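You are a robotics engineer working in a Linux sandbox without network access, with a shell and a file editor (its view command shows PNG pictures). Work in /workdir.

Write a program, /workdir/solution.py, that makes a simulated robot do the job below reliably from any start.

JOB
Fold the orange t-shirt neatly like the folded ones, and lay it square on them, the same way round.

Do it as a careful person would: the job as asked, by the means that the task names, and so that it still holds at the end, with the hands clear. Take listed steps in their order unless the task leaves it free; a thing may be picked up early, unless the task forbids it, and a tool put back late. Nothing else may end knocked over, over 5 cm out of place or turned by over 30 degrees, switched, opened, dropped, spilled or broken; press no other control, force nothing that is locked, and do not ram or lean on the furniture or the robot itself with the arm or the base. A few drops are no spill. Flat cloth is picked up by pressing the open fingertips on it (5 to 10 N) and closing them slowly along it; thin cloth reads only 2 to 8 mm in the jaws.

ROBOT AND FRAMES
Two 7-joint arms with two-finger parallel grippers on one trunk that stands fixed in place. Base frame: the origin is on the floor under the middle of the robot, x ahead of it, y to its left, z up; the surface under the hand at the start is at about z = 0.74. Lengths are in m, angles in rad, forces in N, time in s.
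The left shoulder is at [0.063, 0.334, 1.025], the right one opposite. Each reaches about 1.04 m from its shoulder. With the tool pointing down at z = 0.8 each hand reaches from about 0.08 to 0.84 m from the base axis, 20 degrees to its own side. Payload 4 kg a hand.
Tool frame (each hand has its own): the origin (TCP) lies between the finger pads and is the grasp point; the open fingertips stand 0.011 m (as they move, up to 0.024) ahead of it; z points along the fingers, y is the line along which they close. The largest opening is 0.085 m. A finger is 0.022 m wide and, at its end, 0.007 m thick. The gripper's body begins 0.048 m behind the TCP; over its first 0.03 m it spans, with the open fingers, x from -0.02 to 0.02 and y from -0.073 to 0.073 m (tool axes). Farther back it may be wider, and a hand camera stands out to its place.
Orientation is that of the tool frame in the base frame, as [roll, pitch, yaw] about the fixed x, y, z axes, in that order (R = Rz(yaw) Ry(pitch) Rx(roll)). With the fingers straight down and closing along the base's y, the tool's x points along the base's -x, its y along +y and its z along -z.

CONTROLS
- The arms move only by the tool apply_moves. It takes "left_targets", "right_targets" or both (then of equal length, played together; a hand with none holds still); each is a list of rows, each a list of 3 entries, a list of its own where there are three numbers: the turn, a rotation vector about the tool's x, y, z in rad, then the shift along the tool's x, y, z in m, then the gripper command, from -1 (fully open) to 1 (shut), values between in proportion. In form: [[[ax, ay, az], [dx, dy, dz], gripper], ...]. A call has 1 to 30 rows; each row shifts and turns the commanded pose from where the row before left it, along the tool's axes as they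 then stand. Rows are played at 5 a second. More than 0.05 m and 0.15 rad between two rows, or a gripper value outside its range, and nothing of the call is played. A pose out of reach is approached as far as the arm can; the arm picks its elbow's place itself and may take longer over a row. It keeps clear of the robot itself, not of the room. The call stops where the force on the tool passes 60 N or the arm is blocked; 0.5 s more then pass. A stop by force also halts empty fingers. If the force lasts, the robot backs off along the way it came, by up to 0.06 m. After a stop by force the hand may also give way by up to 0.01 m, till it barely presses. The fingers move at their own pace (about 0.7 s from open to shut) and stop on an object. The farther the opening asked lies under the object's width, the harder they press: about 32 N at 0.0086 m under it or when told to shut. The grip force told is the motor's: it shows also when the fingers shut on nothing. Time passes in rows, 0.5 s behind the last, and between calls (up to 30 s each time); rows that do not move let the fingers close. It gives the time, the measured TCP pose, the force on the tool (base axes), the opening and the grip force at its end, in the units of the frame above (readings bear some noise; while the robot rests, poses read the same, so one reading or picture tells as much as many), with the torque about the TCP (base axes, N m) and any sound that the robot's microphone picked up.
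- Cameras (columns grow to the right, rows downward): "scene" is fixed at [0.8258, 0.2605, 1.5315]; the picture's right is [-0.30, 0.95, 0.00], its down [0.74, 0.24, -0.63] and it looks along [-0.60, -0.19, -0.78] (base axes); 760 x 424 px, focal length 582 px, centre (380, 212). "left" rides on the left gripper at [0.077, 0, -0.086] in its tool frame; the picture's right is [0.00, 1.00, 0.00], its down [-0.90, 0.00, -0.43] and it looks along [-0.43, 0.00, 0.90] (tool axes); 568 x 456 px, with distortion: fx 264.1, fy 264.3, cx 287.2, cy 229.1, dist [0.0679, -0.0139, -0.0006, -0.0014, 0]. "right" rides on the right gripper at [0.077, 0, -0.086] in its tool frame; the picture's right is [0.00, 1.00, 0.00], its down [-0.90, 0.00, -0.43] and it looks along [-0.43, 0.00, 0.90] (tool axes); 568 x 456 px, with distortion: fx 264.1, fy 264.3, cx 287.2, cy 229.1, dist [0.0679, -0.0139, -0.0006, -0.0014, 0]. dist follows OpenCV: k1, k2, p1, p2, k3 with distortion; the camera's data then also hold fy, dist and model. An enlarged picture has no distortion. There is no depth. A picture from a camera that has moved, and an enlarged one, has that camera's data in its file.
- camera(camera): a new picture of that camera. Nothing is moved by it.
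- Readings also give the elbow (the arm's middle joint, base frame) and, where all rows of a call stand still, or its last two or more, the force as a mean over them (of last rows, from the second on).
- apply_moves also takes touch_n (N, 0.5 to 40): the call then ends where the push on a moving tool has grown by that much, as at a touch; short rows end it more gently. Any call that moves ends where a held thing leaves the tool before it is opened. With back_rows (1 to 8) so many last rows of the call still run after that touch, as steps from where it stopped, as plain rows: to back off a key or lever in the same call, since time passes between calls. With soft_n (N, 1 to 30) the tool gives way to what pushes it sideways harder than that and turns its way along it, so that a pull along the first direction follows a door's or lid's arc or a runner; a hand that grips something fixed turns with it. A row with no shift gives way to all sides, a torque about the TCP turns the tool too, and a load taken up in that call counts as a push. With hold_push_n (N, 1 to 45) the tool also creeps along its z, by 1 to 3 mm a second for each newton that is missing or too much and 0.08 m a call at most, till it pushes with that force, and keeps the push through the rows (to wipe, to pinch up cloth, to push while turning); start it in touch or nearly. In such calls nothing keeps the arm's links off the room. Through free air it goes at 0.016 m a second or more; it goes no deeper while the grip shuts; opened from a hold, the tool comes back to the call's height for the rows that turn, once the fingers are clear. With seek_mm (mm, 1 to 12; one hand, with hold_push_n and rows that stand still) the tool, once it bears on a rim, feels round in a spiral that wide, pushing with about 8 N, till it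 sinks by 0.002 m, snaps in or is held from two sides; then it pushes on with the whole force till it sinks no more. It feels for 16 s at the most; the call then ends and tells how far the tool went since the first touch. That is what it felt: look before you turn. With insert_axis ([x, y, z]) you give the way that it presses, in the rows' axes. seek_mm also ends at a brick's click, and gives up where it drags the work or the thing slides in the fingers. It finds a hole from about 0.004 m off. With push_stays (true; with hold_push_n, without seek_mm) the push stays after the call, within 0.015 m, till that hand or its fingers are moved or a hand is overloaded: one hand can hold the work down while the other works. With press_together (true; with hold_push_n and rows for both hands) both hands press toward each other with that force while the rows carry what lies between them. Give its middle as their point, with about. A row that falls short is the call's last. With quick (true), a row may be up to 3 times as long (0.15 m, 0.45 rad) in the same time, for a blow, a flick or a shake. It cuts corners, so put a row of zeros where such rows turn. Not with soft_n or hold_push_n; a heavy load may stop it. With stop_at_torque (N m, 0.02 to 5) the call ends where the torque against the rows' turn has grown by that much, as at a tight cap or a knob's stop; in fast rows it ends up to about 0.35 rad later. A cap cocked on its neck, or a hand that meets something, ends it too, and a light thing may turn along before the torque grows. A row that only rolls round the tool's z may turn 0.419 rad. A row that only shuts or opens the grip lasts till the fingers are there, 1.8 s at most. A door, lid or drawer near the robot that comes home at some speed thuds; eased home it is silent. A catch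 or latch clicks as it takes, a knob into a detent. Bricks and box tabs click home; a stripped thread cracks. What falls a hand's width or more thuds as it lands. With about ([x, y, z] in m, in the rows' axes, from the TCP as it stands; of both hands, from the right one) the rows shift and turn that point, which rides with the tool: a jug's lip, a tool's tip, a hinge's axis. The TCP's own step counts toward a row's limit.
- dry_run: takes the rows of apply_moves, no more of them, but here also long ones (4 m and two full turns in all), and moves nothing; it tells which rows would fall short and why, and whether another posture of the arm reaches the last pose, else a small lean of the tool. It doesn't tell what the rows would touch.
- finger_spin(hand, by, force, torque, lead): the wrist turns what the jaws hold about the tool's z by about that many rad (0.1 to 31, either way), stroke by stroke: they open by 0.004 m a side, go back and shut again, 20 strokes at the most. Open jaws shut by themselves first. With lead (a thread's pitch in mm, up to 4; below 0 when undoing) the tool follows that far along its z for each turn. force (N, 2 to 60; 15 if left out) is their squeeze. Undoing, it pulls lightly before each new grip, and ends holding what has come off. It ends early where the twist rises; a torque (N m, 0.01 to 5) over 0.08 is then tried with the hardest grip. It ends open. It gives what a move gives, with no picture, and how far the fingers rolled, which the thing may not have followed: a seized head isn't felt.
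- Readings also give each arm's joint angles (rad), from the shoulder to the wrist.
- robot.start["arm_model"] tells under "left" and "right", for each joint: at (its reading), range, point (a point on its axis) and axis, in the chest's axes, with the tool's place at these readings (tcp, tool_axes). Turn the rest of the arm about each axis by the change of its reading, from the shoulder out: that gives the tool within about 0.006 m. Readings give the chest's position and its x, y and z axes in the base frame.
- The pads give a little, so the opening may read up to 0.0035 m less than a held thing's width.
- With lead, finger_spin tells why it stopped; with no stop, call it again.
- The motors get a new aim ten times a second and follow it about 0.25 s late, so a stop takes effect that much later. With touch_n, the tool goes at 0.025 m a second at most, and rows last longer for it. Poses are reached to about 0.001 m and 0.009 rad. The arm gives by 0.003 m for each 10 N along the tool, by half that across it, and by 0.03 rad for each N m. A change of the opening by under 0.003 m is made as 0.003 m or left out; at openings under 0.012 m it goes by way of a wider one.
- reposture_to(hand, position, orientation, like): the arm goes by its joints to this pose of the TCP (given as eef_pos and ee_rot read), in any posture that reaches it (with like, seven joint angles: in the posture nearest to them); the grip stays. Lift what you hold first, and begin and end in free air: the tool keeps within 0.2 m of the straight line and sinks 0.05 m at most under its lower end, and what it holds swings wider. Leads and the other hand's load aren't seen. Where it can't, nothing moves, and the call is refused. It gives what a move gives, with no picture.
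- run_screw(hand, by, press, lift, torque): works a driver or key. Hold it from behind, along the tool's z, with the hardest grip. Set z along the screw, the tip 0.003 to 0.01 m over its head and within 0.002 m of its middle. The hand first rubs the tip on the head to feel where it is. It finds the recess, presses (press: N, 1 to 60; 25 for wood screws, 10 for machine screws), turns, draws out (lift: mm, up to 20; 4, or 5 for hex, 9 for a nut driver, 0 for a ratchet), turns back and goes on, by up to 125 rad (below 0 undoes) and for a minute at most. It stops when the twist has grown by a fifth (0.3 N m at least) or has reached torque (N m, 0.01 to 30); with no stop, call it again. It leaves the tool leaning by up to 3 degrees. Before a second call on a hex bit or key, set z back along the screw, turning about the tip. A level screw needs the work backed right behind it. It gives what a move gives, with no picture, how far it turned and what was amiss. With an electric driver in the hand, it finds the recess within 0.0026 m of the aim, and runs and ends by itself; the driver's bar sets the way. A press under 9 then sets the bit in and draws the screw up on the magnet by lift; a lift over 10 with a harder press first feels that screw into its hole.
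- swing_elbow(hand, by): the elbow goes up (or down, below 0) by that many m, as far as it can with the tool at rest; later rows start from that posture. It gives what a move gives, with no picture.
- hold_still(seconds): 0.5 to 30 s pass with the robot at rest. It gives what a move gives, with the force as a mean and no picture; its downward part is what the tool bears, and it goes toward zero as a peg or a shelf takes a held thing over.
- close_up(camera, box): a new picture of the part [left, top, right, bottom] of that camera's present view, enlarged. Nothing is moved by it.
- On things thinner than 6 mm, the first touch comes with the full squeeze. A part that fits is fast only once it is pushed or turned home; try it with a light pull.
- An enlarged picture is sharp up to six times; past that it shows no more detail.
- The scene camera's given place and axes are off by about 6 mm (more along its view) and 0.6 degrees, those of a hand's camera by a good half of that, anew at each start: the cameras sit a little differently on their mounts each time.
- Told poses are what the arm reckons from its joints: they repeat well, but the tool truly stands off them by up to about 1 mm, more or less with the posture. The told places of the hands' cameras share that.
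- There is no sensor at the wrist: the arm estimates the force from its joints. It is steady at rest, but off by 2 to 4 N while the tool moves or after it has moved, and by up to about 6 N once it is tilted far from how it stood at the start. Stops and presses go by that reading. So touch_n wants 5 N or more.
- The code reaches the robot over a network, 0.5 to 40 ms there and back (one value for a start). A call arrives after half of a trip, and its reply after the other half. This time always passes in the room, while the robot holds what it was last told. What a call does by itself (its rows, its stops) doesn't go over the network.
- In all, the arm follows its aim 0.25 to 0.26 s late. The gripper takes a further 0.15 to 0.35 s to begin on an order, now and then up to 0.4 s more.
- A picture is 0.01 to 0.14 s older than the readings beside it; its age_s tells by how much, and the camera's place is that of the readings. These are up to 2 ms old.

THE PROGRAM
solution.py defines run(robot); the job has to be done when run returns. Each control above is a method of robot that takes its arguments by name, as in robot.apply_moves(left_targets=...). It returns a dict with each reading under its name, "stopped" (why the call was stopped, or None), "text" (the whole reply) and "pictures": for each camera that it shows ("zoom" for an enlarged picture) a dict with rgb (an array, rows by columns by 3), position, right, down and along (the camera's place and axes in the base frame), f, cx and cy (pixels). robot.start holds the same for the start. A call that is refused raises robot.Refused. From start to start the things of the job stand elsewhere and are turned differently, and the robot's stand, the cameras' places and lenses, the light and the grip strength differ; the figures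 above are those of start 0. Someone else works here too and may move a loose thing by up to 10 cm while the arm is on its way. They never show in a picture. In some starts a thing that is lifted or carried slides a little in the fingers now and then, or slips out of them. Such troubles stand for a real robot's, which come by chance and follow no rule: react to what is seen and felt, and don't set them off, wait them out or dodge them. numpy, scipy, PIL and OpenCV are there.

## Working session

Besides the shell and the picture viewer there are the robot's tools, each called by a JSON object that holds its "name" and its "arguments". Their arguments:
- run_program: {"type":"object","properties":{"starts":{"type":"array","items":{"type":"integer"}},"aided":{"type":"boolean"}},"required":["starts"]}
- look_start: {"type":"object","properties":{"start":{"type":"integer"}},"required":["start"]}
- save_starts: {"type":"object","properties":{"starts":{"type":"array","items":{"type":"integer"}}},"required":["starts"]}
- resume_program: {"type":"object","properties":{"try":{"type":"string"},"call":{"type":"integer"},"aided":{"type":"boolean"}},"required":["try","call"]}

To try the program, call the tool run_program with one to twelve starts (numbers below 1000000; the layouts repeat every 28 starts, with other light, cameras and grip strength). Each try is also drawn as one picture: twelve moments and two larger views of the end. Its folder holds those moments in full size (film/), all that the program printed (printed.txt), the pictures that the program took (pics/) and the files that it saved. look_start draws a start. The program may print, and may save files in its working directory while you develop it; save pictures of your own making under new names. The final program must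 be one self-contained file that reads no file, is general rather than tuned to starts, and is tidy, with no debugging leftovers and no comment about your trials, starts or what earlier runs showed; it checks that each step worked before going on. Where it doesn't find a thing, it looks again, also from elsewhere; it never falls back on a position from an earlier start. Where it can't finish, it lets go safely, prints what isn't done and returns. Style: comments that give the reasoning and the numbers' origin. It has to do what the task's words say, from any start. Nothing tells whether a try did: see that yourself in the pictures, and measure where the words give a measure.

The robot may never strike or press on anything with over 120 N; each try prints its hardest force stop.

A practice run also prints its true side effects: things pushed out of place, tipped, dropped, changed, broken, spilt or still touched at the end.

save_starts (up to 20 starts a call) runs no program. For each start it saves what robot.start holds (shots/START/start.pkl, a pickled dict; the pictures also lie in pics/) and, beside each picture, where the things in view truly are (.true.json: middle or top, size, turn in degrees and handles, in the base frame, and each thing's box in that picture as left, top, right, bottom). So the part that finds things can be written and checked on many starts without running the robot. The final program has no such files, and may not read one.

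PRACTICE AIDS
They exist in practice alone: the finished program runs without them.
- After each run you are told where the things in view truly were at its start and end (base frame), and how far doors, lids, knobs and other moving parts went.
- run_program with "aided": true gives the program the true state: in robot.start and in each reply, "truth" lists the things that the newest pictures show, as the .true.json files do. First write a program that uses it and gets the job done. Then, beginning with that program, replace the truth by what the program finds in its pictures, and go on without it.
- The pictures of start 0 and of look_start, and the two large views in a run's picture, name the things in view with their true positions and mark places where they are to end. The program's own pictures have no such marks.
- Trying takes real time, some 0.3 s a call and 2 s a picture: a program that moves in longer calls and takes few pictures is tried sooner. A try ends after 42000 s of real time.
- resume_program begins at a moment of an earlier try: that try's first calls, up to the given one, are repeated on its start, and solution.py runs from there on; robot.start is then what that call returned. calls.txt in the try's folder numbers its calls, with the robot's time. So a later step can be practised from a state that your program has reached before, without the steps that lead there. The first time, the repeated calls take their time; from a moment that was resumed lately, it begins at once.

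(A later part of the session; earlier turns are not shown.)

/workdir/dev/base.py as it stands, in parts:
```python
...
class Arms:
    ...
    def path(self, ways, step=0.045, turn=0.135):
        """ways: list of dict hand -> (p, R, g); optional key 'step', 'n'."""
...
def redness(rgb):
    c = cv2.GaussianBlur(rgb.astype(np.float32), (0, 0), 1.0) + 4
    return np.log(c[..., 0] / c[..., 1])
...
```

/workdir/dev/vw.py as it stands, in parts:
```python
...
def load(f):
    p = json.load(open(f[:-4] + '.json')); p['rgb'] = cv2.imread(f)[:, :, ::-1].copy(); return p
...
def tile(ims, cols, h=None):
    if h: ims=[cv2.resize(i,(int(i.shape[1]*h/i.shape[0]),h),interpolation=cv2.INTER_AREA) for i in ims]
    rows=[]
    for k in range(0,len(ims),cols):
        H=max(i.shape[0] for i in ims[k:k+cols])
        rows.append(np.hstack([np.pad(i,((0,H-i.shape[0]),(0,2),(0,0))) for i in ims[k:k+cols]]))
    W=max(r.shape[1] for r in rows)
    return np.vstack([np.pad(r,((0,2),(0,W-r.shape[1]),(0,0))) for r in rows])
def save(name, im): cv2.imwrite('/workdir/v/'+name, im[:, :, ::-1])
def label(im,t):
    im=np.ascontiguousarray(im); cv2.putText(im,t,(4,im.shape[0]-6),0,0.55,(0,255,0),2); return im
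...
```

```bash
cd /workdir; cat dev/e1.py; echo ------; cat dev/e5.py; echo -----; cat dev/e6.py; echo ----; cat dev/mock.py dev/vw.py dev/show.sh dev/lg.sh
```

```text
ORDER = [0, 1, 2, 3, 4, 5, 6, 7, 9, 14, 15, 26]
def look(A, yc):
    A.go(dict(left=([0.30, yc + 0.10, 1.32], tool(0, 26, 0), OPEN), right=(*in_air('right', [0.33, min(yc - 0.28, 0.1), 1.30], 0, 24, 0), OPEN)))
    shots(A.robot)
    A.go(dict(left=(*in_air('left', [0.55, yc + 0.10, 1.2], 0, 12, 0), OPEN)))
    shots(A.robot, 'left')
    A.last = A.robot.hold_still(seconds=0.5); A.log('still')
def release(A, back):
    g = grip_for(0.04)
    A.go({h: (None, None, g) for h in HANDS}, {h: (A.pos(h) + back,) for h in HANDS})
def run(robot):
    A = Arms(robot); s = variant(robot); v = ORDER.index(s); lay = LAY[s]
    k = [0, 4][v % 2]; side_yaw = (v // 2) % 2; drag = [0.03, 0.12, 0.06][v % 3]; zlay = v not in (0, 3, 5, 6)
    print('k', k, 'yaw90', side_yaw, 'drag', drag, 'zlay', zlay)
    n, c = np.array(lay['n']), np.array(lay['c'])
    a = np.arctan2(*(n - c)[::-1]) - np.arctan2(0.003, 0.154)
    M = rz(a)[:2, :2]
    L, R = n + M @ ([0.47, 0.278] - np.array([0.665, 0.137])), n + M @ ([0.61, -0.05] - np.array([0.665, 0.137]))
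    xe = {15: 0.33, 26: 0.32}.get(s, c[0] - 0.26)
    edge = lay['p'][1] + 0.143 + 0.186 * abs(np.sin(D(lay['yaw'] + 90)))
    spots = dict(left=on_table('left', L, 90 * side_yaw), right=on_table('right', R, -90 * side_yaw if s != 15 else 45))
    yaws = dict(left=90 * side_yaw, right=-90 * side_yaw if s != 15 else 45)
    repost(A, 'left', [0.5, c[1] + 0.2, 1.0], tool(yaws['left']))
    repost(A, 'right', [0.5, min(c[1] - 0.25, 0.05), 1.0], tool(yaws['right']))
    w = pinch2(A, spots, k=k)
    if min(w.values()) < 0.0005:
        print('missed', w); shots(robot); return
    def both(x, z, yc, half, lean=0, **kw):
        return dict(left=in_air('left', [x, yc + half, z], yaws['left'], lean), right=in_air('right', [x, yc - half, z], yaws['right'], lean), **kw)
    yc = max(edge + 0.32, 0.1); x0 = max(xe + 0.04, 0.30)
    A.go(both(0.6, 1.05, yc, 0.24, 20), both(x0 + 0.45, 1.34, yc, 0.26, 55), both(x0 + 0.52, 1.30, yc, 0.26, 60))
    shots(robot, 'scene')
    A.go(both(x0 + 0.3, 1.04, yc, 0.26, 25), both(x0 + 0.08, 0.81, yc, 0.26), both(x0, 0.785, yc, 0.26))
    release(A, [0, 0, 0.12])
    look(A, yc)
    t = truth(A)[0]; hc = sorted([np.array(p[:2]) for p in t['own_corners'][:2]], key=lambda p: -p[1])
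    e = unit(hc[0] - hc[1]); u = np.array([e[1], -e[0]])
    L, R = hc[0] - 0.022 * e - 0.022 * u, hc[1] + 0.022 * e - 0.022 * u
    yaws = dict(left=0, right=float(np.clip(bearing('right', R), 0, 45)) if s == 15 else 0)
    w = pinch2(A, dict(left=on_table('left', L, yaws['left']), right=on_table('right', R, yaws['right'])), k=k)
    if min(w.values()) < 0.0005:
        print('missed hem', w); shots(robot); return
    half = 0.205; yc = max(edge + (0.37 if s != 15 else 0.27), 0.1); x0 = max(xe + 0.03, 0.35 if zlay else 0.26)
    A.go(both(0.55, 1.1, yc, half, 20), both(x0 - drag + 0.05, 1.44, yc, half, 50), both(x0 - drag, 1.42, yc, half, 50))
    shots(robot, 'scene')
    if zlay:
        A.go(both(x0 + 0.2 - drag / 2, 1.2, yc, half, 35), both(x0 + 0.41, 1.03, yc, half, 25))
        shots(robot, 'scene')
        A.go(both(x0 + 0.12, 0.785, yc, half))
        release(A, [-0.03, 0, 0.12])
    else:
        A.go(both(x0 + 0.28 - drag / 2, 1.1, yc, half, 35), both(x0 + 0.58, 0.82, yc, half, 25), both(x0 + 0.64, 0.78, yc, half, 25))
        release(A, [-0.04, 0, 0.12])
    look(A, yc)
------
def tuck(A, P, out, drag):
    """P: hand -> point on the fold line; out: +-1 along y."""
    yaw = {h: float(np.clip(bearing(h, P[h]), -20, 20)) if h == 'left' else 0 for h in P}
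    spots = {h: on_table(h, P[h], yaw[h]) for h in P}
    w = pinch3(A, spots, layers=2, n=7)
    def at(s, z):
        d = {}
        for h in P:
            xy = np.array(P[h]) + [0.004 if h == 'left' else -0.004, -out * s]
            R = spots[h][1]; p = tip_to_tcp(xy, TABLE + z, R)
            if strain(h, p, R) > 0.012: R = in_air(h, p, yaw[h], 15, bearing(h, p))[1]; p = tip_to_tcp(xy, TABLE + z, R)
            d[h] = (p, R)
        return d
    A.go(at(0.05, 0.115), at(0.13, 0.165), at(0.17, 0.165))
    shots(A.robot, 'scene', 'right')
    A.go(at(0.155, 0.11), at(0.08, 0.055), at(0, 0.025), at(-drag, 0.015))
    let_go(A, [0, out])
def look3(A, yc):
    A.go(dict(left=([0.42, yc + 0.05, 1.34], tool(0, 34, 0), OPEN), right=(*in_air('right', [0.33, min(yc - 0.4, 0.1), 1.30], 0, 24, 0), OPEN)))
    pic = shots(A.robot)[0]
    A.last = A.robot.hold_still(seconds=0.5); A.log('still')
    return pic
def run(robot):
    A = Arms(robot)
    tuck(A, dict(right=(0.353, 0.075), left=(0.972, 0.075)), -1, 0.06)
    pic = look3(A, 0.2)
    box = (0.2, 1.1, -0.15, 0.6); m = quick_mask(pic, box, seed=(0.6, 0.2))
    edge = lambda x: box[2] + 0.002 * np.nonzero(m[int((x - box[0]) / 0.002)])[0][[0, -1]]
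    e1, e2 = edge(0.62), edge(0.9); print(e1, e2)
    y = (e1[1] + e2[1]) / 2 - 0.097
    top = box[0] + 0.002 * np.nonzero(m[:, int((y - box[2]) / 0.002)])[0][0]; print(y, top)
    tuck(A, dict(right=(top + 0.022, y), left=(0.975, y)), 1, 0.0)
    pic = look3(A, 0.15)
    m = quick_mask(pic, box, seed=(0.6, 0.2)); x = 0.665; e = edge(x); print(e)
    P = dict(left=(x, e[1] - 0.016), right=(x, e[0] + 0.016)); yaws = dict(left=90, right=-90)
    A.go({h: ([*P[h], 0.95], on_table(h, P[h], yaws[h])[1]) for h in P})
    w = pinch3(A, {h: on_table(h, P[h], yaws[h]) for h in P}, layers=3, opening=0.045, split=True, n=7)
    if min(w.values()) < 0.001: look3(A, 0.15); return
    both = lambda x, z, lean=0: {h: in_air(h, [x, P[h][1], z], yaws[h], lean) for h in P}
    A.go(both(0.66, 1.0), both(0.55, 1.17), both(0.36, 1.17))
    shots(robot, 'scene')
    A.go(both(0.36, 1.12), both(0.52, 0.96), both(0.68, 0.81), both(0.74, 0.78))
    let_go(A, [1, 0])
    look3(A, 0.15)
-----
def tuck(A, P, out, drag):
    """P: hand -> point on the fold line; out: +-1 along y."""
    yaw = {h: float(np.clip(bearing(h, P[h]), -20, 20)) if h == 'left' else 0 for h in P}
    spots = {h: on_table(h, P[h], yaw[h]) for h in P}
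    w = pinch3(A, spots, layers=2, n=7)
    def at(s, z):
        d = {}
        for h in P:
            xy = np.array(P[h]) + [0.004 if h == 'left' else -0.004, -out * s]
            R = spots[h][1]; p = tip_to_tcp(xy, TABLE + z, R)
            if strain(h, p, R) > 0.012: R = in_air(h, p, yaw[h], 15, bearing(h, p))[1]; p = tip_to_tcp(xy, TABLE + z, R)
            d[h] = (p, R)
        return d
    A.go(at(0.05, 0.115), at(0.13, 0.165), at(0.17, 0.165))
    shots(A.robot, 'scene', 'right')
    A.go(at(0.155, 0.11), at(0.08, 0.055), at(0, 0.025), at(-drag, 0.015))
    let_go(A, [0, out])
def look3(A, yc):
    A.go(dict(left=([0.42, yc + 0.05, 1.34], tool(0, 34, 0), OPEN), right=(*in_air('right', [0.33, min(yc - 0.4, 0.1), 1.30], 0, 24, 0), OPEN)))
    pic = shots(A.robot)[0]
    A.last = A.robot.hold_still(seconds=0.5); A.log('still')
    return pic
def run(robot):
    A = Arms(robot)
    yc = 0.158; x = 0.675
    P = dict(left=(x, 0.284), right=(x, 0.032)); yaws = dict(left=90, right=-90); sg = dict(left=1, right=-1)
    w = pinch3(A, {h: on_table(h, P[h], yaws[h]) for h in P}, layers=2, opening=0.045, n=7)
    def both(x, z, half, inward=15):
        d = {}
        for h in P:
            R = tool(yaws[h], -inward, yaws[h]); p = np.array([x, yc + sg[h] * half, z])
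            for l in range(0, 60, 3):
                S = tool(0, l, 0) @ tool(0).T @ R
                if strain(h, p, S) <= 0: break
            d[h] = (p, S)
        return d
    A.go(both(0.66, 0.86, 0.09), both(0.62, 1.0, 0.055), both(0.5, 1.17, 0.05), both(0.36, 1.17, 0.05))
    shots(robot, 'scene')
    A.go(both(0.37, 1.12, 0.05), both(0.44, 1.04, 0.055), both(0.52, 0.96, 0.09))
    shots(robot, 'scene')
    A.go(both(0.68, 0.82, 0.128, 5), both(0.74, 0.785, 0.128, 0))
    let_go(A, [1, 0])
    look3(A, 0.15)
----
"""Kinematics-only stand-in for the robot: catches exceptions and unreachable rows."""
import sys, os, pickle, importlib.util
sys.path.insert(0, '/workdir/dev')
import numpy as np
from scipy.spatial.transform import Rotation as Rot
from base import Kin, HANDS
class Mock:
    class Refused(Exception): pass
    def __init__(self, s):
        self.start = pickle.load(open(f'/workdir/shots/{s}/start.pkl', 'rb'))
        self.K = {h: Kin(self.start, h) for h in HANDS}
        self.q = {h: np.array(self.start[h + '_joint angles']) for h in HANDS}
        if os.environ.get('FROM'):
            l = [x for x in open('/workdir/runs/' + os.environ['FROM'] + '/log.txt') if x.strip().startswith('J ')][-1]
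            a, b = eval(l.strip()[2:].replace('] [', '], ['))
            self.q = dict(left=np.array(a), right=np.array(b))
        self.w = {h: 0.085 for h in HANDS}; self.t = 0; self.n = 0
        if os.environ.get('FROM'): self.start = dict(self.start, **{k: v for k, v in self.reply().items() if k != 'pictures'})
    def reply(self, stopped=None):
        r = dict(stopped=stopped, text='', time=round(self.t, 1), pictures={}); self.n += 1
        for h in HANDS:
            p, R = self.K[h].fk(self.q[h])[:2]
            r.update({h + '_eef_pos': p.tolist(), h + '_ee_rot': Rot.from_matrix(R).as_euler('xyz').tolist(), h + '_gripper_width': round(self.w[h], 4), h + '_ft_force': [0, 0, 0], h + '_joint angles': self.q[h].tolist()})
        y = getattr(self, 'yc', 0.15)
        r['truth'] = [dict(name='orange t-shirt', own_corners=[[0.77, y + 0.23, 0.74], [0.77, y - 0.23, 0.74], [0.3, y + 0.3, 0.74], [0.3, y - 0.3, 0.74]], neck=[0.45, y, 0.74])]
        return r
    def apply_moves(self, left_targets=None, right_targets=None, quick=False, **kw):
        n = 0
        for h, rows in zip(HANDS, (left_targets, right_targets)):
            if not rows: continue
            n = len(rows); assert n <= 30
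            p, R = self.K[h].fk(self.q[h])[:2]; worst = (0,)
            for i, (a, d, g) in enumerate(rows):
                assert np.linalg.norm(d) <= (0.15 if quick else 0.05) and np.linalg.norm(a) <= (0.45 if quick else 0.15) and -1 <= g <= 1, (a, d, g)
                p = p + R @ d; R = R @ Rot.from_rotvec(a).as_matrix()
                self.q[h], e = self.K[h].ik(p, R, self.q[h], margin=0.0, iters=25)
                if e > worst[0]: worst = (round(e, 3), i, np.round(p, 3), np.round(self.q[h], 2))
                self.w[h] = max(0.003, (1 - g) / 2 * 0.085)
            if worst[0] > 0.003: print('  SHORT call', self.n + 1, h, *worst)
        self.t += 0.2 * n + 0.5
        return self.reply()
    def reposture_to(self, hand, position, orientation, like):
        self.q[hand], e = self.K[hand].ik(np.array(position), Rot.from_euler('xyz', orientation).as_matrix(), like)
        if e > 0.003: print('  SHORT reposture', hand, e)
        self.t += 4
        return self.reply()
    def camera(self, camera):
        r = self.reply(); r['pictures'] = {camera: __import__('vw').load('/workdir/runs/' + os.environ['PIC']) if os.environ.get('PIC') else self.start['pictures'][camera]}; return r
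    def close_up(self, camera, box):
        r = self.reply(); r['pictures'] = {'zoom': self.start['pictures'][camera]}; return r
    def hold_still(self, seconds): self.t += seconds; return self.reply()
if __name__ == '__main__':
    os.makedirs('/tmp/mock', exist_ok=True); os.chdir('/tmp/mock')
    spec = importlib.util.spec_from_file_location('sol', '/workdir/solution.py'); m = importlib.util.module_from_spec(spec); spec.loader.exec_module(m)
    for s in sys.argv[1:]:
        r = Mock(s); r.yc = 0.5 if s == '15' else 0.15; print('start', s); m.run(r); print('  time', round(r.t), 'calls', r.n)
import sys, json, glob, os
sys.path.insert(0, '/workdir/dev')
from base import *
def load(f):
    p = json.load(open(f[:-4] + '.json')); p['rgb'] = cv2.imread(f)[:, :, ::-1].copy(); return p
def grid(im, box, res, step=0.1):
    im = im.copy()
    for x in np.arange(np.ceil(box[0]/step)*step, box[1], step):
        r = int(round((x-box[0])/res)); ov=im.copy(); cv2.line(ov,(0,r),(im.shape[1],r),(0,255,255),1); im=cv2.addWeighted(ov,0.3,im,0.7,0); cv2.putText(im,f'{x:.2f}',(2,r-2),0,0.35,(0,255,255),1)
    for y in np.arange(np.ceil(box[2]/step)*step, box[3], step):
        c = int(round((y-box[2])/res)); ov=im.copy(); cv2.line(ov,(c,0),(c,im.shape[0]),(0,255,255),1); im=cv2.addWeighted(ov,0.3,im,0.7,0); cv2.putText(im,f'{y:.2f}',(c+2,10),0,0.35,(0,255,255),1)
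    return im
def tile(ims, cols, h=None):
    if h: ims=[cv2.resize(i,(int(i.shape[1]*h/i.shape[0]),h),interpolation=cv2.INTER_AREA) for i in ims]
    rows=[]
    for k in range(0,len(ims),cols):
        H=max(i.shape[0] for i in ims[k:k+cols])
        rows.append(np.hstack([np.pad(i,((0,H-i.shape[0]),(0,2),(0,0))) for i in ims[k:k+cols]]))
    W=max(r.shape[1] for r in rows)
    return np.vstack([np.pad(r,((0,2),(0,W-r.shape[1]),(0,0))) for r in rows])
def save(name, im): cv2.imwrite('/workdir/v/'+name, im[:, :, ::-1])
def label(im,t):
    im=np.ascontiguousarray(im); cv2.putText(im,t,(4,im.shape[0]-6),0,0.55,(0,255,0),2); return im
if __name__ == '__main__':
    run = sorted(glob.glob('/workdir/runs/'+sys.argv[1]+'*'))[-1]
    fs = sorted(glob.glob(run+'/pics/*.png'))
    first = int(sys.argv[2]) if len(sys.argv)>2 else 1
    fs = [f for f in fs if int(os.path.basename(f)[:3])>=first]
    cols = int(sys.argv[3]) if len(sys.argv)>3 else 3
    h = int(sys.argv[4]) if len(sys.argv)>4 else 330
    save('p.jpg', tile([label(load(f)['rgb'], os.path.basename(f)[:-4]) for f in fs], cols, h))
#!/bin/bash
# show.sh [x0 x1 y0 y1 z] : log and pictures of the newest run
cd /workdir; date; R=${RUN:-$(ls -t runs | head -1)}; echo $R; cat runs/$R/printed.txt
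grep -E '^\[|  T' runs/$R/log.txt | sed -e 's/^\[[0-9:]* */[/' -e 's/stop= //' -e 's/ \[\]$//' -e "s/{'own_corners'://" | awk '/^\[/{print substr($0,1,200)} /  T/{if($0!=p){print $0}; p=$0}'
python3 - <<P
import sys; sys.path.insert(0,'/workdir/dev')
from vw import *
fs=sorted(glob.glob('/workdir/runs/$R/pics/*.png')); a=[float(x) for x in "${@:-0.25 0.85 -0.12 0.45 0.76}".split()]
box=tuple(a[:4]); res=(box[1]-box[0])/560
t=[label(grid(ortho(load(f),box,res=res,z=a[4]),box,res,0.05),os.path.basename(f)) for f in fs if '${CAM:-left}' in f and '000_' not in f]
s=[label(load(f)['rgb'],os.path.basename(f)) for f in fs if 'scene' in f and '000_' not in f]
ts=[tile(t,3)]+([tile(s,3,280)] if s else [])
W=max(x.shape[1] for x in ts)
save('p.jpg',np.vstack([np.pad(x,((0,0),(0,W-x.shape[1]),(0,0))) for x in ts]))
P
#!/bin/bash
for d in $(ls -d /workdir/runs/$1_* | sort -t t -k3 -n); do echo "== $(basename $d) $(tr '\n' '|' < $d/printed.txt | cut -c1-200)"; grep -v '^   ' $d/log.txt | grep -v repost | sed -e 's/stop= //' -e 's/\[\]//' -e 's/^\[[0-9:]* */[/' | cut -c1-${2:-170}; done
```

```bash
cd /workdir; ls runs/010_start3/pics runs/014_start3/pics runs/015_start3/pics | grep png | tr '\n' ' '; cat runs/010_start3/log.txt | grep -v '  J' | cut -c1-330; cat shots/0/pics/*scene.true.json | head -c 2500; python3 - <<'P'
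import sys; sys.path.insert(0,'/workdir/dev')
from vw import *
fs=sorted(glob.glob('/workdir/runs/010_start3/pics/*.png'))+sorted(glob.glob('/workdir/runs/014_start3/pics/*left.png'))+sorted(glob.glob('/workdir/runs/015_start3/pics/*.png'))
save('p.jpg', tile([label(load(f)['rgb'], f.split('/')[3][:3]+os.path.basename(f)[:-4]) for f in fs], 5, 270))
P
```

```text
000_left.png 000_right.png 000_scene.png 009_scene.png 014_left.png 015_right.png 016_scene.png 018_left.png 026_scene.png 031_left.png 032_right.png 033_scene.png 035_left.png 045_scene.png 046_right.png 051_left.png 052_right.png 053_scene.png 060_scene.png 061_right.png 066_left.png 067_right.png 068_scene.png 077_scene.png 082_left.png 083_right.png 084_scene.png 079_scene.png 081_scene.png 086_left.png 087_right.png 088_scene.png [14:26:58    36s] t=12.2 repost left [ 0.06  0.36 -0.01  1.57  0.    1.21 -1.64] 0.0001 stop= l [0.5, 0.3, 1.0] w=0.085 F=[0.2, -0.7, 1.3] r [0.447, -0.11, 1.063] w=0.085 F=[0.1, 0.8, 2.0] []
       T {'own_corners': [[0.396, 0.212, 0.742], [0.325, 0.129, 0.755], [0.567, -0.093, 0.741], [0.478, 0.197, 0.775]], 'lies_open': 0.27, 'neck': [0.69, 0.081, 0.742]}
[14:27:42    81s] t=25.6 repost right [ 0.39  0.43 -0.    1.45  0.    1.26 -1.96] 0.0001 stop= l [0.5, 0.3, 1.0] w=0.085 F=[0.0, -0.4, 1.4] r [0.5, -0.149, 1.0] w=0.085 F=[-1.3, 1.2, 0.9] []
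       T {'own_corners': [[0.396, 0.212, 0.742], [0.325, 0.129, 0.755], [0.567, -0.093, 0.741], [0.478, 0.197, 0.775]], 'lies_open': 0.27, 'neck': [0.69, 0.081, 0.742]}
[14:27:48    87s] t=27.1 move stop= l [0.518, 0.249, 0.854] w=0.0402 F=[0.5, 0.6, 0.8] r [0.608, -0.096, 0.853] w=0.0402 F=[0.6, 1.0, 0.7] []
       T {'own_corners': [[0.396, 0.212, 0.742], [0.325, 0.129, 0.755], [0.567, -0.093, 0.741], [0.478, 0.197, 0.775]], 'lies_open': 0.27, 'neck': [0.69, 0.081, 0.742]}
[14:34:22   481s] t=31.1 move stop= l [0.518, 0.25, 0.804] w=0.0035 F=[0.1, 0.0, 1.1] r [0.608, -0.096, 0.804] w=0.0039 F=[0.0, -0.7, -0.3] []
       T {'own_corners': [[0.396, 0.212, 0.742], [0.325, 0.129, 0.755], [0.59, -0.1, 0.763], [0.48, 0.224, 0.779]], 'lies_open': 0.26, 'neck': [0.69, 0.081, 0.742]}
[14:39:42   801s] t=35.1 move stop= l [0.838, 0.417, 1.299] w=0.0031 F=[-2.2, -1.6, -0.6] r [0.838, -0.108, 1.3] w=0.0039 F=[-0.1, 0.7, 1.5] []
       T {'own_corners': [[0.893, 0.389, 0.785], [0.837, -0.046, 0.761], [0.866, -0.104, 1.264], [0.834, 0.406, 1.255]], 'lies_open': 0.15, 'neck': [0.928, 0.146, 1.132]}
[14:44:42  1100s] t=39.3 move stop= l [0.317, 0.414, 0.786] w=0.0027 F=[1.4, 1.3, 1.1] r [0.317, -0.104, 0.785] w=0.0039 F=[0.3, 0.1, 0.0] []
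       T {'own_corners': [[0.808, 0.392, 0.745], [0.816, -0.058, 0.743], [0.311, -0.113, 0.742], [0.305, 0.395, 0.741]], 'lies_open': 0.66, 'neck': [0.487, 0.144, 0.765]}
[14:46:26  1204s] t=41.5 move stop= l [0.317, 0.415, 0.907] w=0.0402 F=[-0.6, -1.2, 1.1] r [0.317, -0.103, 0.905] w=0.0402 F=[-3.6, 0.5, -0.2] []
       T {'own_corners': [[0.808, 0.392, 0.745], [0.816, -0.058, 0.743], [0.314, -0.115, 0.743], [0.305, 0.395, 0.741]], 'lies_open': 0.66, 'neck': [0.489, 0.144, 0.765]}
[14:46:38  1216s] t=44.6 move stop= l [0.302, 0.256, 1.321] w=0.085 F=[-1.2, -1.4, 1.1] r [0.33, -0.124, 1.3] w=0.085 F=[-1.8, 1.8, 2.6] []
       T {'own_corners': [[0.808, 0.392, 0.745], [0.816, -0.058, 0.743], [0.314, -0.115, 0.743], [0.305, 0.395, 0.741]], 'lies_open': 0.66, 'neck': [0.489, 0.144, 0.765]}
[14:46:50  1229s] t=47.4 move stop= l [0.55, 0.256, 1.201] w=0.085 F=[-0.3, -0.5, 1.2] r [0.33, -0.124, 1.3] w=0.085 F=[-1.8, -0.3, 1.7] []
       T {'own_corners': [[0.808, 0.392, 0.745], [0.816, -0.058, 0.743], [0.314, -0.115, 0.743], [0.305, 0.395, 0.741]], 'lies_open': 0.66, 'neck': [0.489, 0.144, 0.765]}
[14:46:55  1233s] t=48.5 still stop= l [0.55, 0.256, 1.201] w=0.085 F=[-0.2, -0.6, 1.3] r [0.33, -0.124, 1.3] w=0.085 F=[-1.8, -0.3, 1.7] []
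       T {'own_corners': [[0.808, 0.392, 0.745], [0.816, -0.058, 0.743], [0.314, -0.115, 0.743], [0.305, 0.395, 0.741]], 'lies_open': 0.66, 'neck': [0.489, 0.144, 0.765]}
[14:47:06  1245s] t=52.1 move stop= l [0.787, 0.371, 0.855] w=0.0398 F=[-0.6, 0.3, 0.7] r [0.795, -0.039, 0.856] w=0.0402 F=[-2.2, 1.5, 2.0] []
       T {'own_corners': [[0.808, 0.392, 0.745], [0.816, -0.058, 0.743], [0.314, -0.115, 0.743], [0.305, 0.395, 0.741]], 'lies_open': 0.66, 'neck': [0.489, 0.144, 0.765]}
[14:56:12  1790s] t=60.7 move stop= l [0.786, 0.37, 0.805] w=0.0039 F=[-1.5, -3.2, -0.2] r [0.795, -0.038, 0.805] w=0.0039 F=[-1.1, 2.8, 0.3] []
       T {'own_corners': [[0.81, 0.372, 0.78], [0.806, -0.038, 0.778], [0.325, -0.118, 0.743], [0.306, 0.395, 0.741]], 'lies_open': 0.65, 'neck': [0.494, 0.145, 0.764]}
[15:01:22  2100s] t=66.2 move stop= l [0.28, 0.41, 1.42] w=0.0039 F=[0.4, -1.8, -0.4] r [0.278, 0.001, 1.42] w=0.0035 F=[-0.2, -0.9, -0.2] []
       T {'own_corners': [[0.313, 0.417, 1.415], [0.291, 0.02, 1.401], [0.298, 0.0, 0.859], [0.298, 0.441, 0.857]], 'lies_open': 0.1, 'neck': [0.278, 0.195, 0.763]}
[15:05:56  2375s] t=71.2 move stop= l [0.946, 0.412, 0.777] w=0.0039 F=[-1.9, -3.0, 1.5] r [0.947, -0.002, 0.779] w=0.0035 F=[-4.1, -0.1, 1.5] []
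       T {'own_corners': [[0.979, 0.414, 0.768], [0.969, 0.005, 0.761], [0.45, 0.009, 0.741], [0.471, 0.475, 0.741]], 'lies_open': 0.91, 'neck': [0.315, 0.213, 0.742]}
[15:07:08  2447s] t=73.5 move stop= l [0.905, 0.414, 0.896] w=0.0402 F=[-1.1, -1.3, -0.7] r [0.908, -0.004, 0.9] w=0.041 F=[-0.8, 0.0, 2.1] []
       T {'own_corners': [[0.984, 0.434, 0.745], [0.978, -0.004, 0.744], [0.451, 0.009, 0.741], [0.472, 0.475, 0.741]], 'lies_open': 0.93, 'neck': [0.316, 0.213, 0.742]}
[15:07:24  2462s] t=78.2 move stop= l [0.302, 0.305, 1.321] w=0.0827 F=[0.0, -0.7, 1.7] r [0.33, -0.076, 1.3] w=0.085 F=[-2.2, -0.5, 0.3] []
       T {'own_corners': [[0.984, 0.434, 0.745], [0.978, -0.004, 0.744], [0.451, 0.009, 0.741], [0.472, 0.475, 0.741]], 'lies_open': 0.93, 'neck': [0.316, 0.213, 0.742]}
[15:07:38  2477s] t=81.6 move stop= l [0.551, 0.306, 1.199] w=0.085 F=[-0.6, -0.4, 0.9] r [0.33, -0.076, 1.3] w=0.085 F=[-0.9, -0.4, 1.6] []
       T {'own_corners': [[0.984, 0.434, 0.745], [0.978, -0.004, 0.744], [0.451, 0.009, 0.741], [0.472, 0.475, 0.741]], 'lies_open': 0.93, 'neck': [0.316, 0.213, 0.742]}
[15:07:42  2481s] t=82.7 still stop= l [0.551, 0.306, 1.2] w=0.085 F=[-0.5, -0.5, 1.2] r [0.33, -0.076, 1.3] w=0.085 F=[-0.9, -0.4, 1.6] []
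       T {'own_corners': [[0.984, 0.434, 0.745], [0.978, -0.004, 0.744], [0.451, 0.009, 0.741], [0.472, 0.475, 0.741]], 'lies_open': 0.93, 'neck': [0.316, 0.213, 0.742]}
{"time_s": 0.0, "things": [{"name": "orange t-shirt", "centre": [0.511, 0.134, 0.764], "corners": [[0.683, 0.21, 0.743], [0.442, 0.31, 0.742], [0.287, 0.091, 0.746], [0.616, -0.07, 0.743]], "top_z": 0.823, "own_corners": [[0.356, 0.224, 0.742], [0.297, 0.131, 0.755], [0.569, -0.054, 0.741], [0.439, 0.22, 0.775]], "lies_open": 0.27, "neck": [0.665, 0.137, 0.742], "box": [196, 250, 494, 424]}, {"name": "folded orange t-shirt", "centre": [0.544, -0.301, 0.769], "size": [0.286, 0.372, 0.02], "yaw": -88.0, "tilt": 0, "foot_top_z": [0.76, 0.779], "box": [0, 216, 210, 424]}, {"name": "folded orange t-shirt", "centre": [0.55, -0.307, 0.749], "size": [0.286, 0.372, 0.02], "yaw": -91.0, "tilt": 0, "foot_top_z": [0.736, 0.762], "box": [126, 249, 214, 401]}]}
```

View /workdir/v/p.jpg

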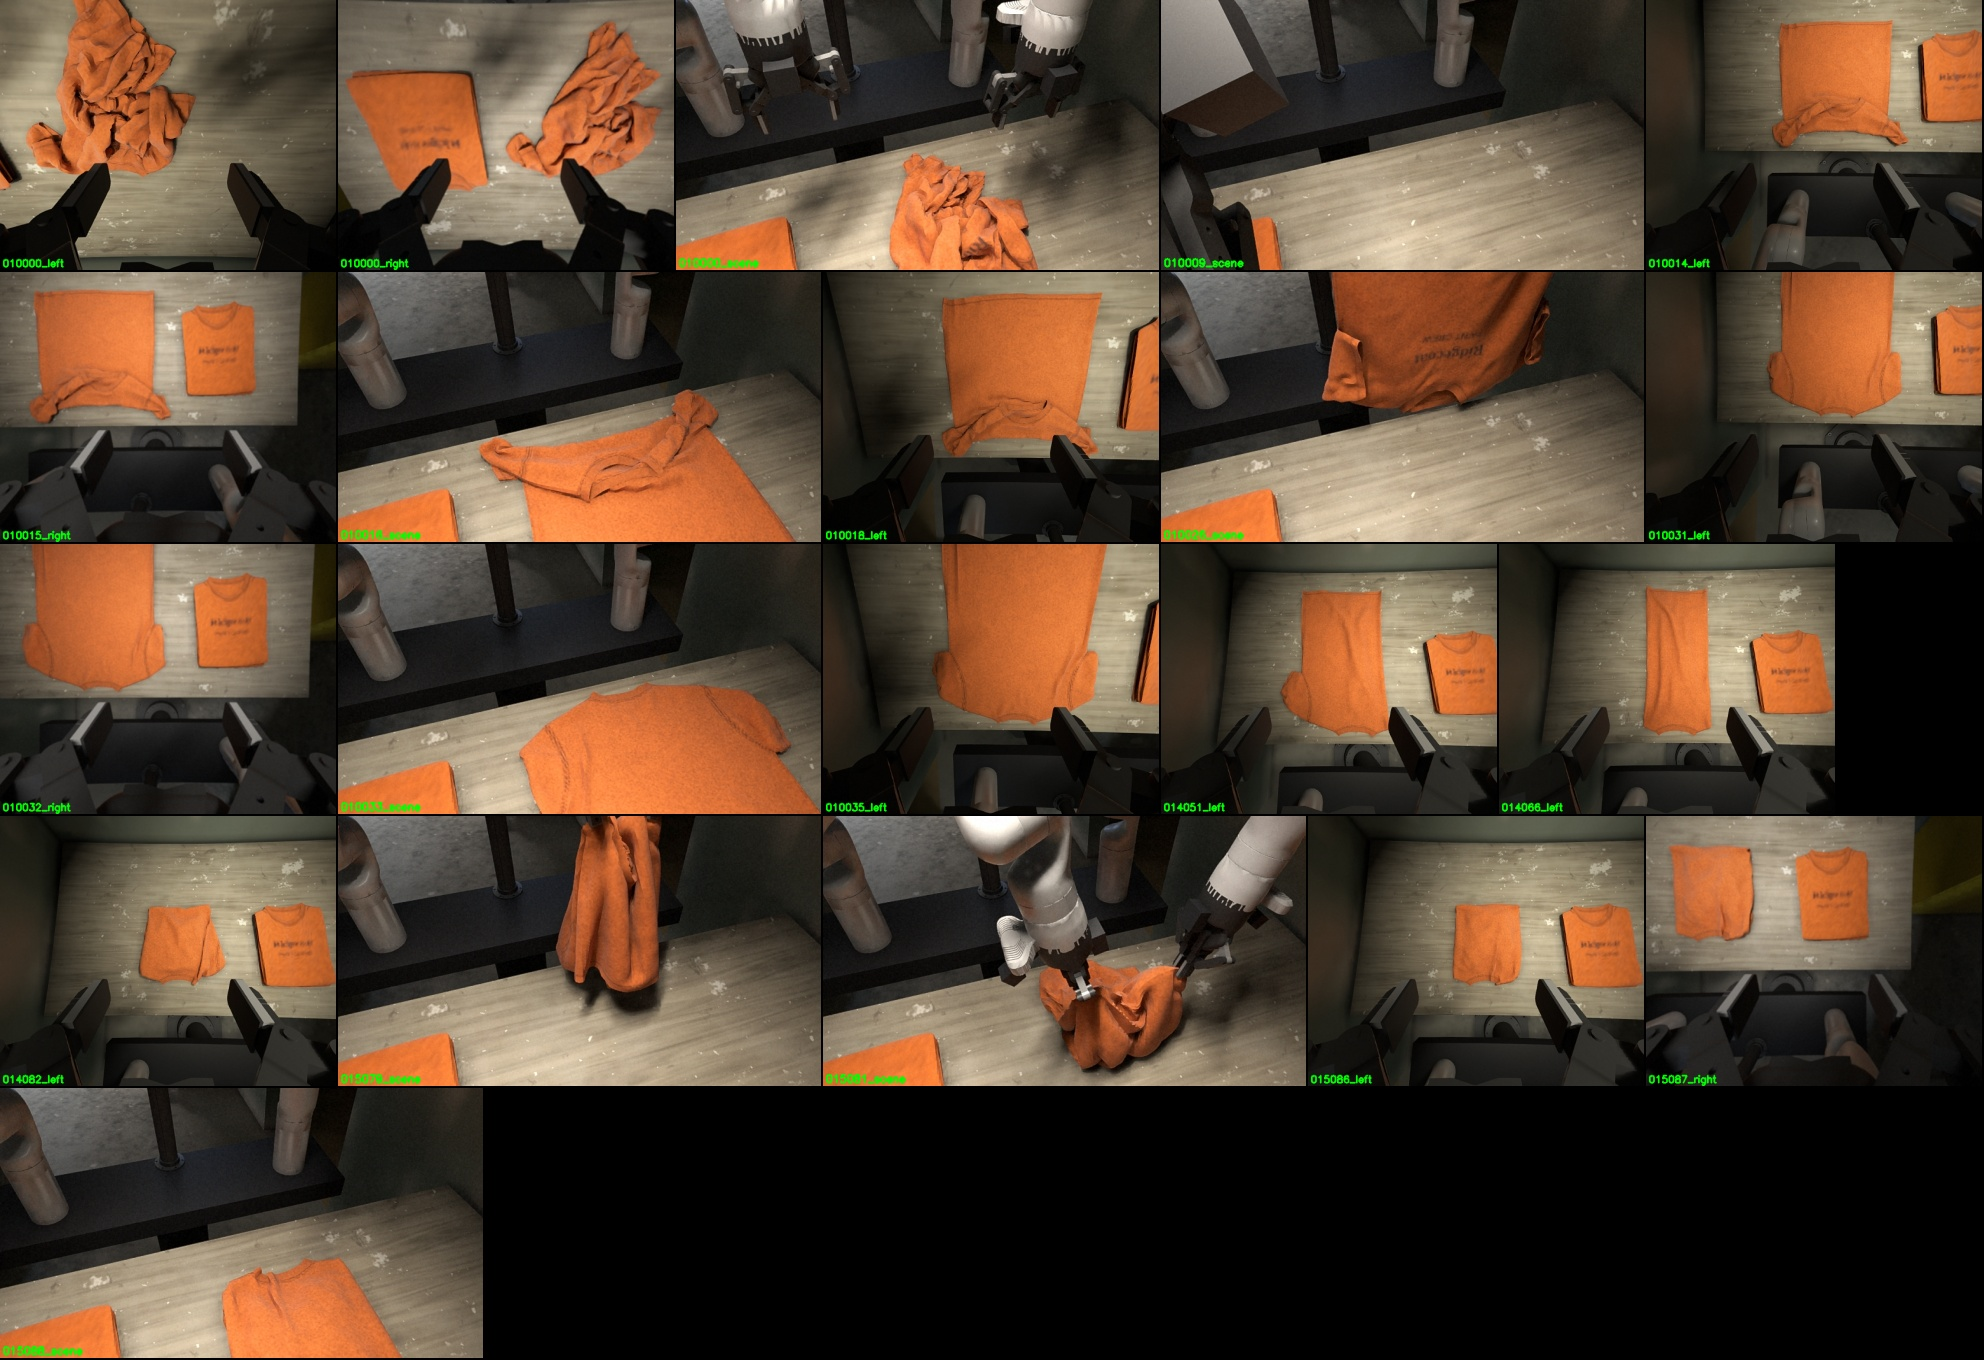

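```bash
cd /workdir; grep -h -v '^   ' runs/0*/log.txt | grep -v '\[\]$' | sed -e 's/.*F=\[[^]]*\] \[/[/' | cut -c1-330 | sort | uniq -c | sort -rn | head -12; cat runs/014_start3/log.txt | grep -v '  T' | cut -c1-170 | sed -n 1,44p; python3 - <<'P'
import sys; sys.path.insert(0,'/workdir/dev')
from vw import *
out=[]
for s in sorted(os.listdir('/workdir/shots'),key=int):
    st=pickle.load(open(f'/workdir/shots/{s}/start.pkl','rb'))
    row=[]
    for c in ('left','right'):
        rgb=st['pictures'][c]['rgb'][:260]; r=redness(rgb); b=rgb.max(2)>50
        hi=r[b&(r>0.42)]; lo=r[b&(r<0.42)]
        row+=[*np.percentile(lo,[50,95]),*np.percentile(hi,[5,50])]
    out.append(row)
out=np.array(out).reshape(-1,4); print(np.percentile(out,[0,10,50,90,100],axis=0).round(2))
P
```

```text
      3 ["left joints allow a turn about the tool's z of: [5.061, -2.793]", "right joints allow a turn about the tool's z of: [1.745, -6.109]"]
      1 ["stopped in row 6 (left hand): the force on the tool changed by as much as was asked; the commanded pose now lies on the row's line, as far along as the tool got"]
      1 ["stopped in row 5 (right hand): the force on the tool changed by as much as was asked; the commanded pose now lies on the row's line, as far along as the tool got"]
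      1 ["right joints allow a turn about the tool's z of: [0.873, -5.934]"]
      1 ["right joints allow a turn about the tool's z of: [0.698, -5.934]"]
      1 ["left joints allow a turn about the tool's z of: [6.109, -1.92]"]
      1 ["left joints allow a turn about the tool's z of: [5.585, -2.094]"]
      1 ["left joints allow a turn about the tool's z of: [5.236, -1.92]", "right joints allow a turn about the tool's z of: [1.047, -6.109]"]
      1 ["left joints allow a turn about the tool's z of: [3.84, -3.84]", "right joints allow a turn about the tool's z of: [2.269, -3.84]"]
[17:05:00    12s] t=87.0 move stop= l [0.959, 0.078, 0.812] w=0.0402 F=[-2.2, -0.5, 0.0] r [0.354, 0.075, 0.814] w=0.0402 F=[0.8, 0.6, 0.8] []
       J [0.24, 1.31, -0.13, 0.68, 0.27, 0.27, -0.16] [0.97, 0.71, 0.05, 1.64, -0.05, 0.79, -0.9]
[17:09:07   259s] t=95.7 move stop= l [0.96, 0.077, 0.794] w=0.002 F=[-2.6, -0.8, 1.2] r [0.354, 0.076, 0.794] w=0.0051 F=[-0.5, -0.7, -0.9] []
       J [0.24, 1.34, -0.12, 0.66, 0.26, 0.26, -0.15] [0.97, 0.75, 0.05, 1.64, -0.05, 0.75, -0.9]
[17:09:57   309s] t=97.6 move stop= l [0.964, 0.246, 0.93] w=0.002 F=[-2.5, -1.2, 0.5] r [0.349, 0.246, 0.929] w=0.0051 F=[-0.6, -0.9, 0.3] []
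       J [-0.12, 1.14, -0.47, 0.77, 0.3, 0.43, 0.17] [1.13, 0.91, 0.07, 0.8, -0.05, 1.44, -1.08]
[17:11:02   374s] t=100.3 move stop= l [0.964, 0.017, 0.779] w=0.002 F=[-2.2, -1.7, -0.1] r [0.35, 0.016, 0.779] w=0.0051 F=[-0.9, 0.8, 0.7] []
       J [0.34, 1.46, -0.06, 0.44, 0.25, 0.36, -0.24] [0.89, 0.7, 0.03, 1.83, -0.04, 0.61, -0.83]
[17:11:30   402s] t=102.2 move stop= l [0.963, -0.008, 0.838] w=0.0351 F=[-1.1, 0.3, -0.6] r [0.35, -0.009, 0.839] w=0.0351 F=[0.6, 0.1, 0.4] []
       J [0.38, 1.42, -0.06, 0.32, 0.24, 0.52, -0.23] [0.86, 0.55, 0.03, 1.86, -0.03, 0.73, -0.8]
[17:11:39   411s] t=106.5 move stop= l [0.42, 0.25, 1.341] w=0.085 F=[-2.6, -2.2, -0.2] r [0.33, -0.2, 1.3] w=0.085 F=[-0.9, 1.2, -0.8] []
       J [0.45, -0.17, 0.04, 1.22, 0.24, 1.54, -0.35] [0.88, -0.21, 0.1, 1.29, 0.31, 1.74, -0.67]
[17:11:44   416s] t=107.7 still stop= l [0.42, 0.25, 1.342] w=0.085 F=[-1.8, -1.4, 0.6] r [0.33, -0.201, 1.299] w=0.085 F=[-1.1, 0.2, 2.4] []
       J [0.45, -0.16, 0.03, 1.21, 0.24, 1.55, -0.35] [0.88, -0.21, 0.1, 1.3, 0.31, 1.74, -0.67]
[17:12:00   431s] t=114.6 move stop= l [0.966, 0.291, 0.815] w=0.0398 F=[-2.7, -0.5, 1.0] r [0.358, 0.292, 0.814] w=0.0421 F=[-0.7, 0.9, 1.4] []
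       J [-0.07, 1.31, -0.45, 0.61, 0.64, 0.55, -0.26] [1.1, 1.15, -0.06, 0.66, 0.06, 1.34, -1.15]
[17:13:47   539s] t=119.1 move stop= l [0.967, 0.291, 0.795] w=0.0031 F=[-1.0, -0.8, -0.6] r [0.358, 0.291, 0.794] w=0.0055 F=[-1.9, 0.7, 0.0] []
       J [-0.11, 1.38, -0.66, 0.6, 0.93, 0.58, -0.36] [1.1, 1.16, -0.06, 0.7, 0.06, 1.28, -1.15]
[17:14:58   610s] t=121.8 move stop= l [0.966, 0.125, 0.928] w=0.0031 F=[-1.6, -0.5, 1.2] r [0.355, 0.122, 0.929] w=0.0039 F=[0.2, 0.8, 0.6] []
       J [0.05, 1.22, -0.67, 0.64, 0.93, 0.55, -0.57] [0.94, 0.64, -0.09, 1.34, 0.05, 1.17, -1.03]
[17:16:34   706s] t=124.8 move stop= l [0.971, 0.29, 0.781] w=0.0031 F=[-1.6, -0.5, 0.8] r [0.354, 0.29, 0.78] w=0.0039 F=[-1.1, -0.7, -0.2] []
       J [-0.1, 1.41, -0.68, 0.56, 0.93, 0.59, -0.34] [1.11, 1.18, -0.05, 0.72, 0.05, 1.25, -1.14]
[17:17:33   765s] t=127.5 move stop= l [0.971, 0.316, 0.84] w=0.0351 F=[-1.9, -0.8, 0.8] r [0.354, 0.315, 0.84] w=0.0347 F=[-0.8, -0.6, -0.3] []
       J [-0.18, 1.38, -0.93, 0.54, 1.12, 0.72, -0.31] [1.13, 1.22, -0.04, 0.41, 0.04, 1.51, -1.14]
[17:17:44   776s] t=132.5 move stop= l [0.42, 0.199, 1.341] w=0.085 F=[-1.6, -0.9, 1.1] r [0.331, -0.252, 1.3] w=0.0846 F=[-1.2, -0.2, 0.4] []
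       J [-1.28, 0.18, -2.17, 1.14, 0.59, 1.65, -0.68] [0.86, -0.28, 0.2, 1.34, 0.31, 1.73, -0.55]
[17:17:50   781s] t=133.7 still stop= l [0.42, 0.199, 1.341] w=0.085 F=[-1.7, -0.9, 0.8] r [0.331, -0.252, 1.3] w=0.0846 F=[-1.1, -0.1, 0.4] []
       J [-1.28, 0.18, -2.17, 1.14, 0.59, 1.65, -0.68] [0.86, -0.28, 0.2, 1.34, 0.31, 1.73, -0.55]
[17:17:59   791s] t=137.9 move stop= l [0.665, 0.283, 0.951] w=0.085 F=[-0.2, 0.1, 0.2] r [0.665, 0.03, 0.95] w=0.0846 F=[0.4, 0.1, -0.6] []
       J [-2.71, -0.96, -2.06, 0.95, -0.81, 1.59, -1.19] [0.54, 1.11, 0.3, 0.32, -0.38, 1.68, -2.02]
[17:18:04   795s] t=140.0 move stop= l [0.664, 0.284, 0.815] w=0.0452 F=[0.1, -0.2, 0.1] r [0.665, 0.032, 0.815] w=0.0449 F=[0.2, -0.4, 0.1] []
       J [-2.68, -1.11, -2.12, 1.16, -0.91, 1.32, -1.09] [0.58, 1.15, 0.29, 0.67, -0.38, 1.31, -1.94]
[17:18:19   811s] t=140.9 move stop= l [0.665, 0.285, 0.766] w=0.0456 F=[-1.0, -1.2, 4.0] r [0.666, 0.033, 0.766] w=0.0452 F=[0.6, 0.8, 4.5] []
       J [-2.68, -1.18, -2.14, 1.18, -0.96, 1.25, -1.05] [0.59, 1.21, 0.32, 0.71, -0.42, 1.22, -1.91]
[17:20:08   920s] t=144.1 move stop= l [0.664, 0.284, 0.795] w=0.0051 F=[-0.5, -0.3, 0.4] r [0.665, 0.033, 0.794] w=0.0039 F=[-0.7, 2.2, 0.1] []
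       J [-2.68, -1.14, -2.13, 1.17, -0.92, 1.29, -1.08] [0.59, 1.18, 0.32, 0.68, -0.41, 1.28, -1.92]
[17:22:02  1034s] t=147.9 move stop= l [0.36, 0.285, 1.171] w=0.0051 F=[-1.0, -0.2, -0.1] r [0.36, 0.03, 1.17] w=0.0039 F=[-0.6, 1.7, -0.7] []
       J [-1.76, -0.02, -1.83, 1.45, -0.01, 1.69, -1.64] [1.09, 0.4, 0.39, 0.98, -0.15, 1.79, -2.33]
[17:24:00  1152s] t=151.6 move stop= l [0.739, 0.284, 0.78] w=0.0051 F=[-3.0, 0.3, 2.0] r [0.74, 0.031, 0.78] w=0.0039 F=[-1.0, -0.2, 1.2] []
       J [-2.87, -1.24, -2.31, 0.74, -0.8, 1.38, -1.3] [0.58, 1.2, 0.33, 0.7, -0.36, 1.01, -1.92]
[17:24:57  1209s] t=153.6 move stop= l [0.765, 0.284, 0.841] w=0.0351 F=[-0.3, 0.5, 0.6] r [0.765, 0.03, 0.839] w=0.0351 F=[-1.1, 0.9, -0.4] []
       J [-2.96, -1.26, -2.29, 0.43, -0.8, 1.59, -1.42] [0.53, 1.24, 0.34, 0.42, -0.35, 1.25, -1.96]
[17:25:09  1220s] t=157.5 move stop= l [0.42, 0.201, 1.342] w=0.085 F=[-0.8, -2.1, 1.1] r [0.331, -0.254, 1.298] w=0.085 F=[-0.3, -0.9, 2.6] []
       J [-1.56, 0.14, -2.33, 1.14, 0.49, 1.61, -0.6] [0.82, -0.29, 0.18, 1.35, 0.3, 1.72, -0.54]
[[0.01 0.05 0.45 0.59]
 [0.07 0.1  0.47 0.62]
 [0.1  0.13 0.53 0.65]
 [0.15 0.2  0.59 0.7 ]
 [0.19 0.38 0.63 0.76]]
```

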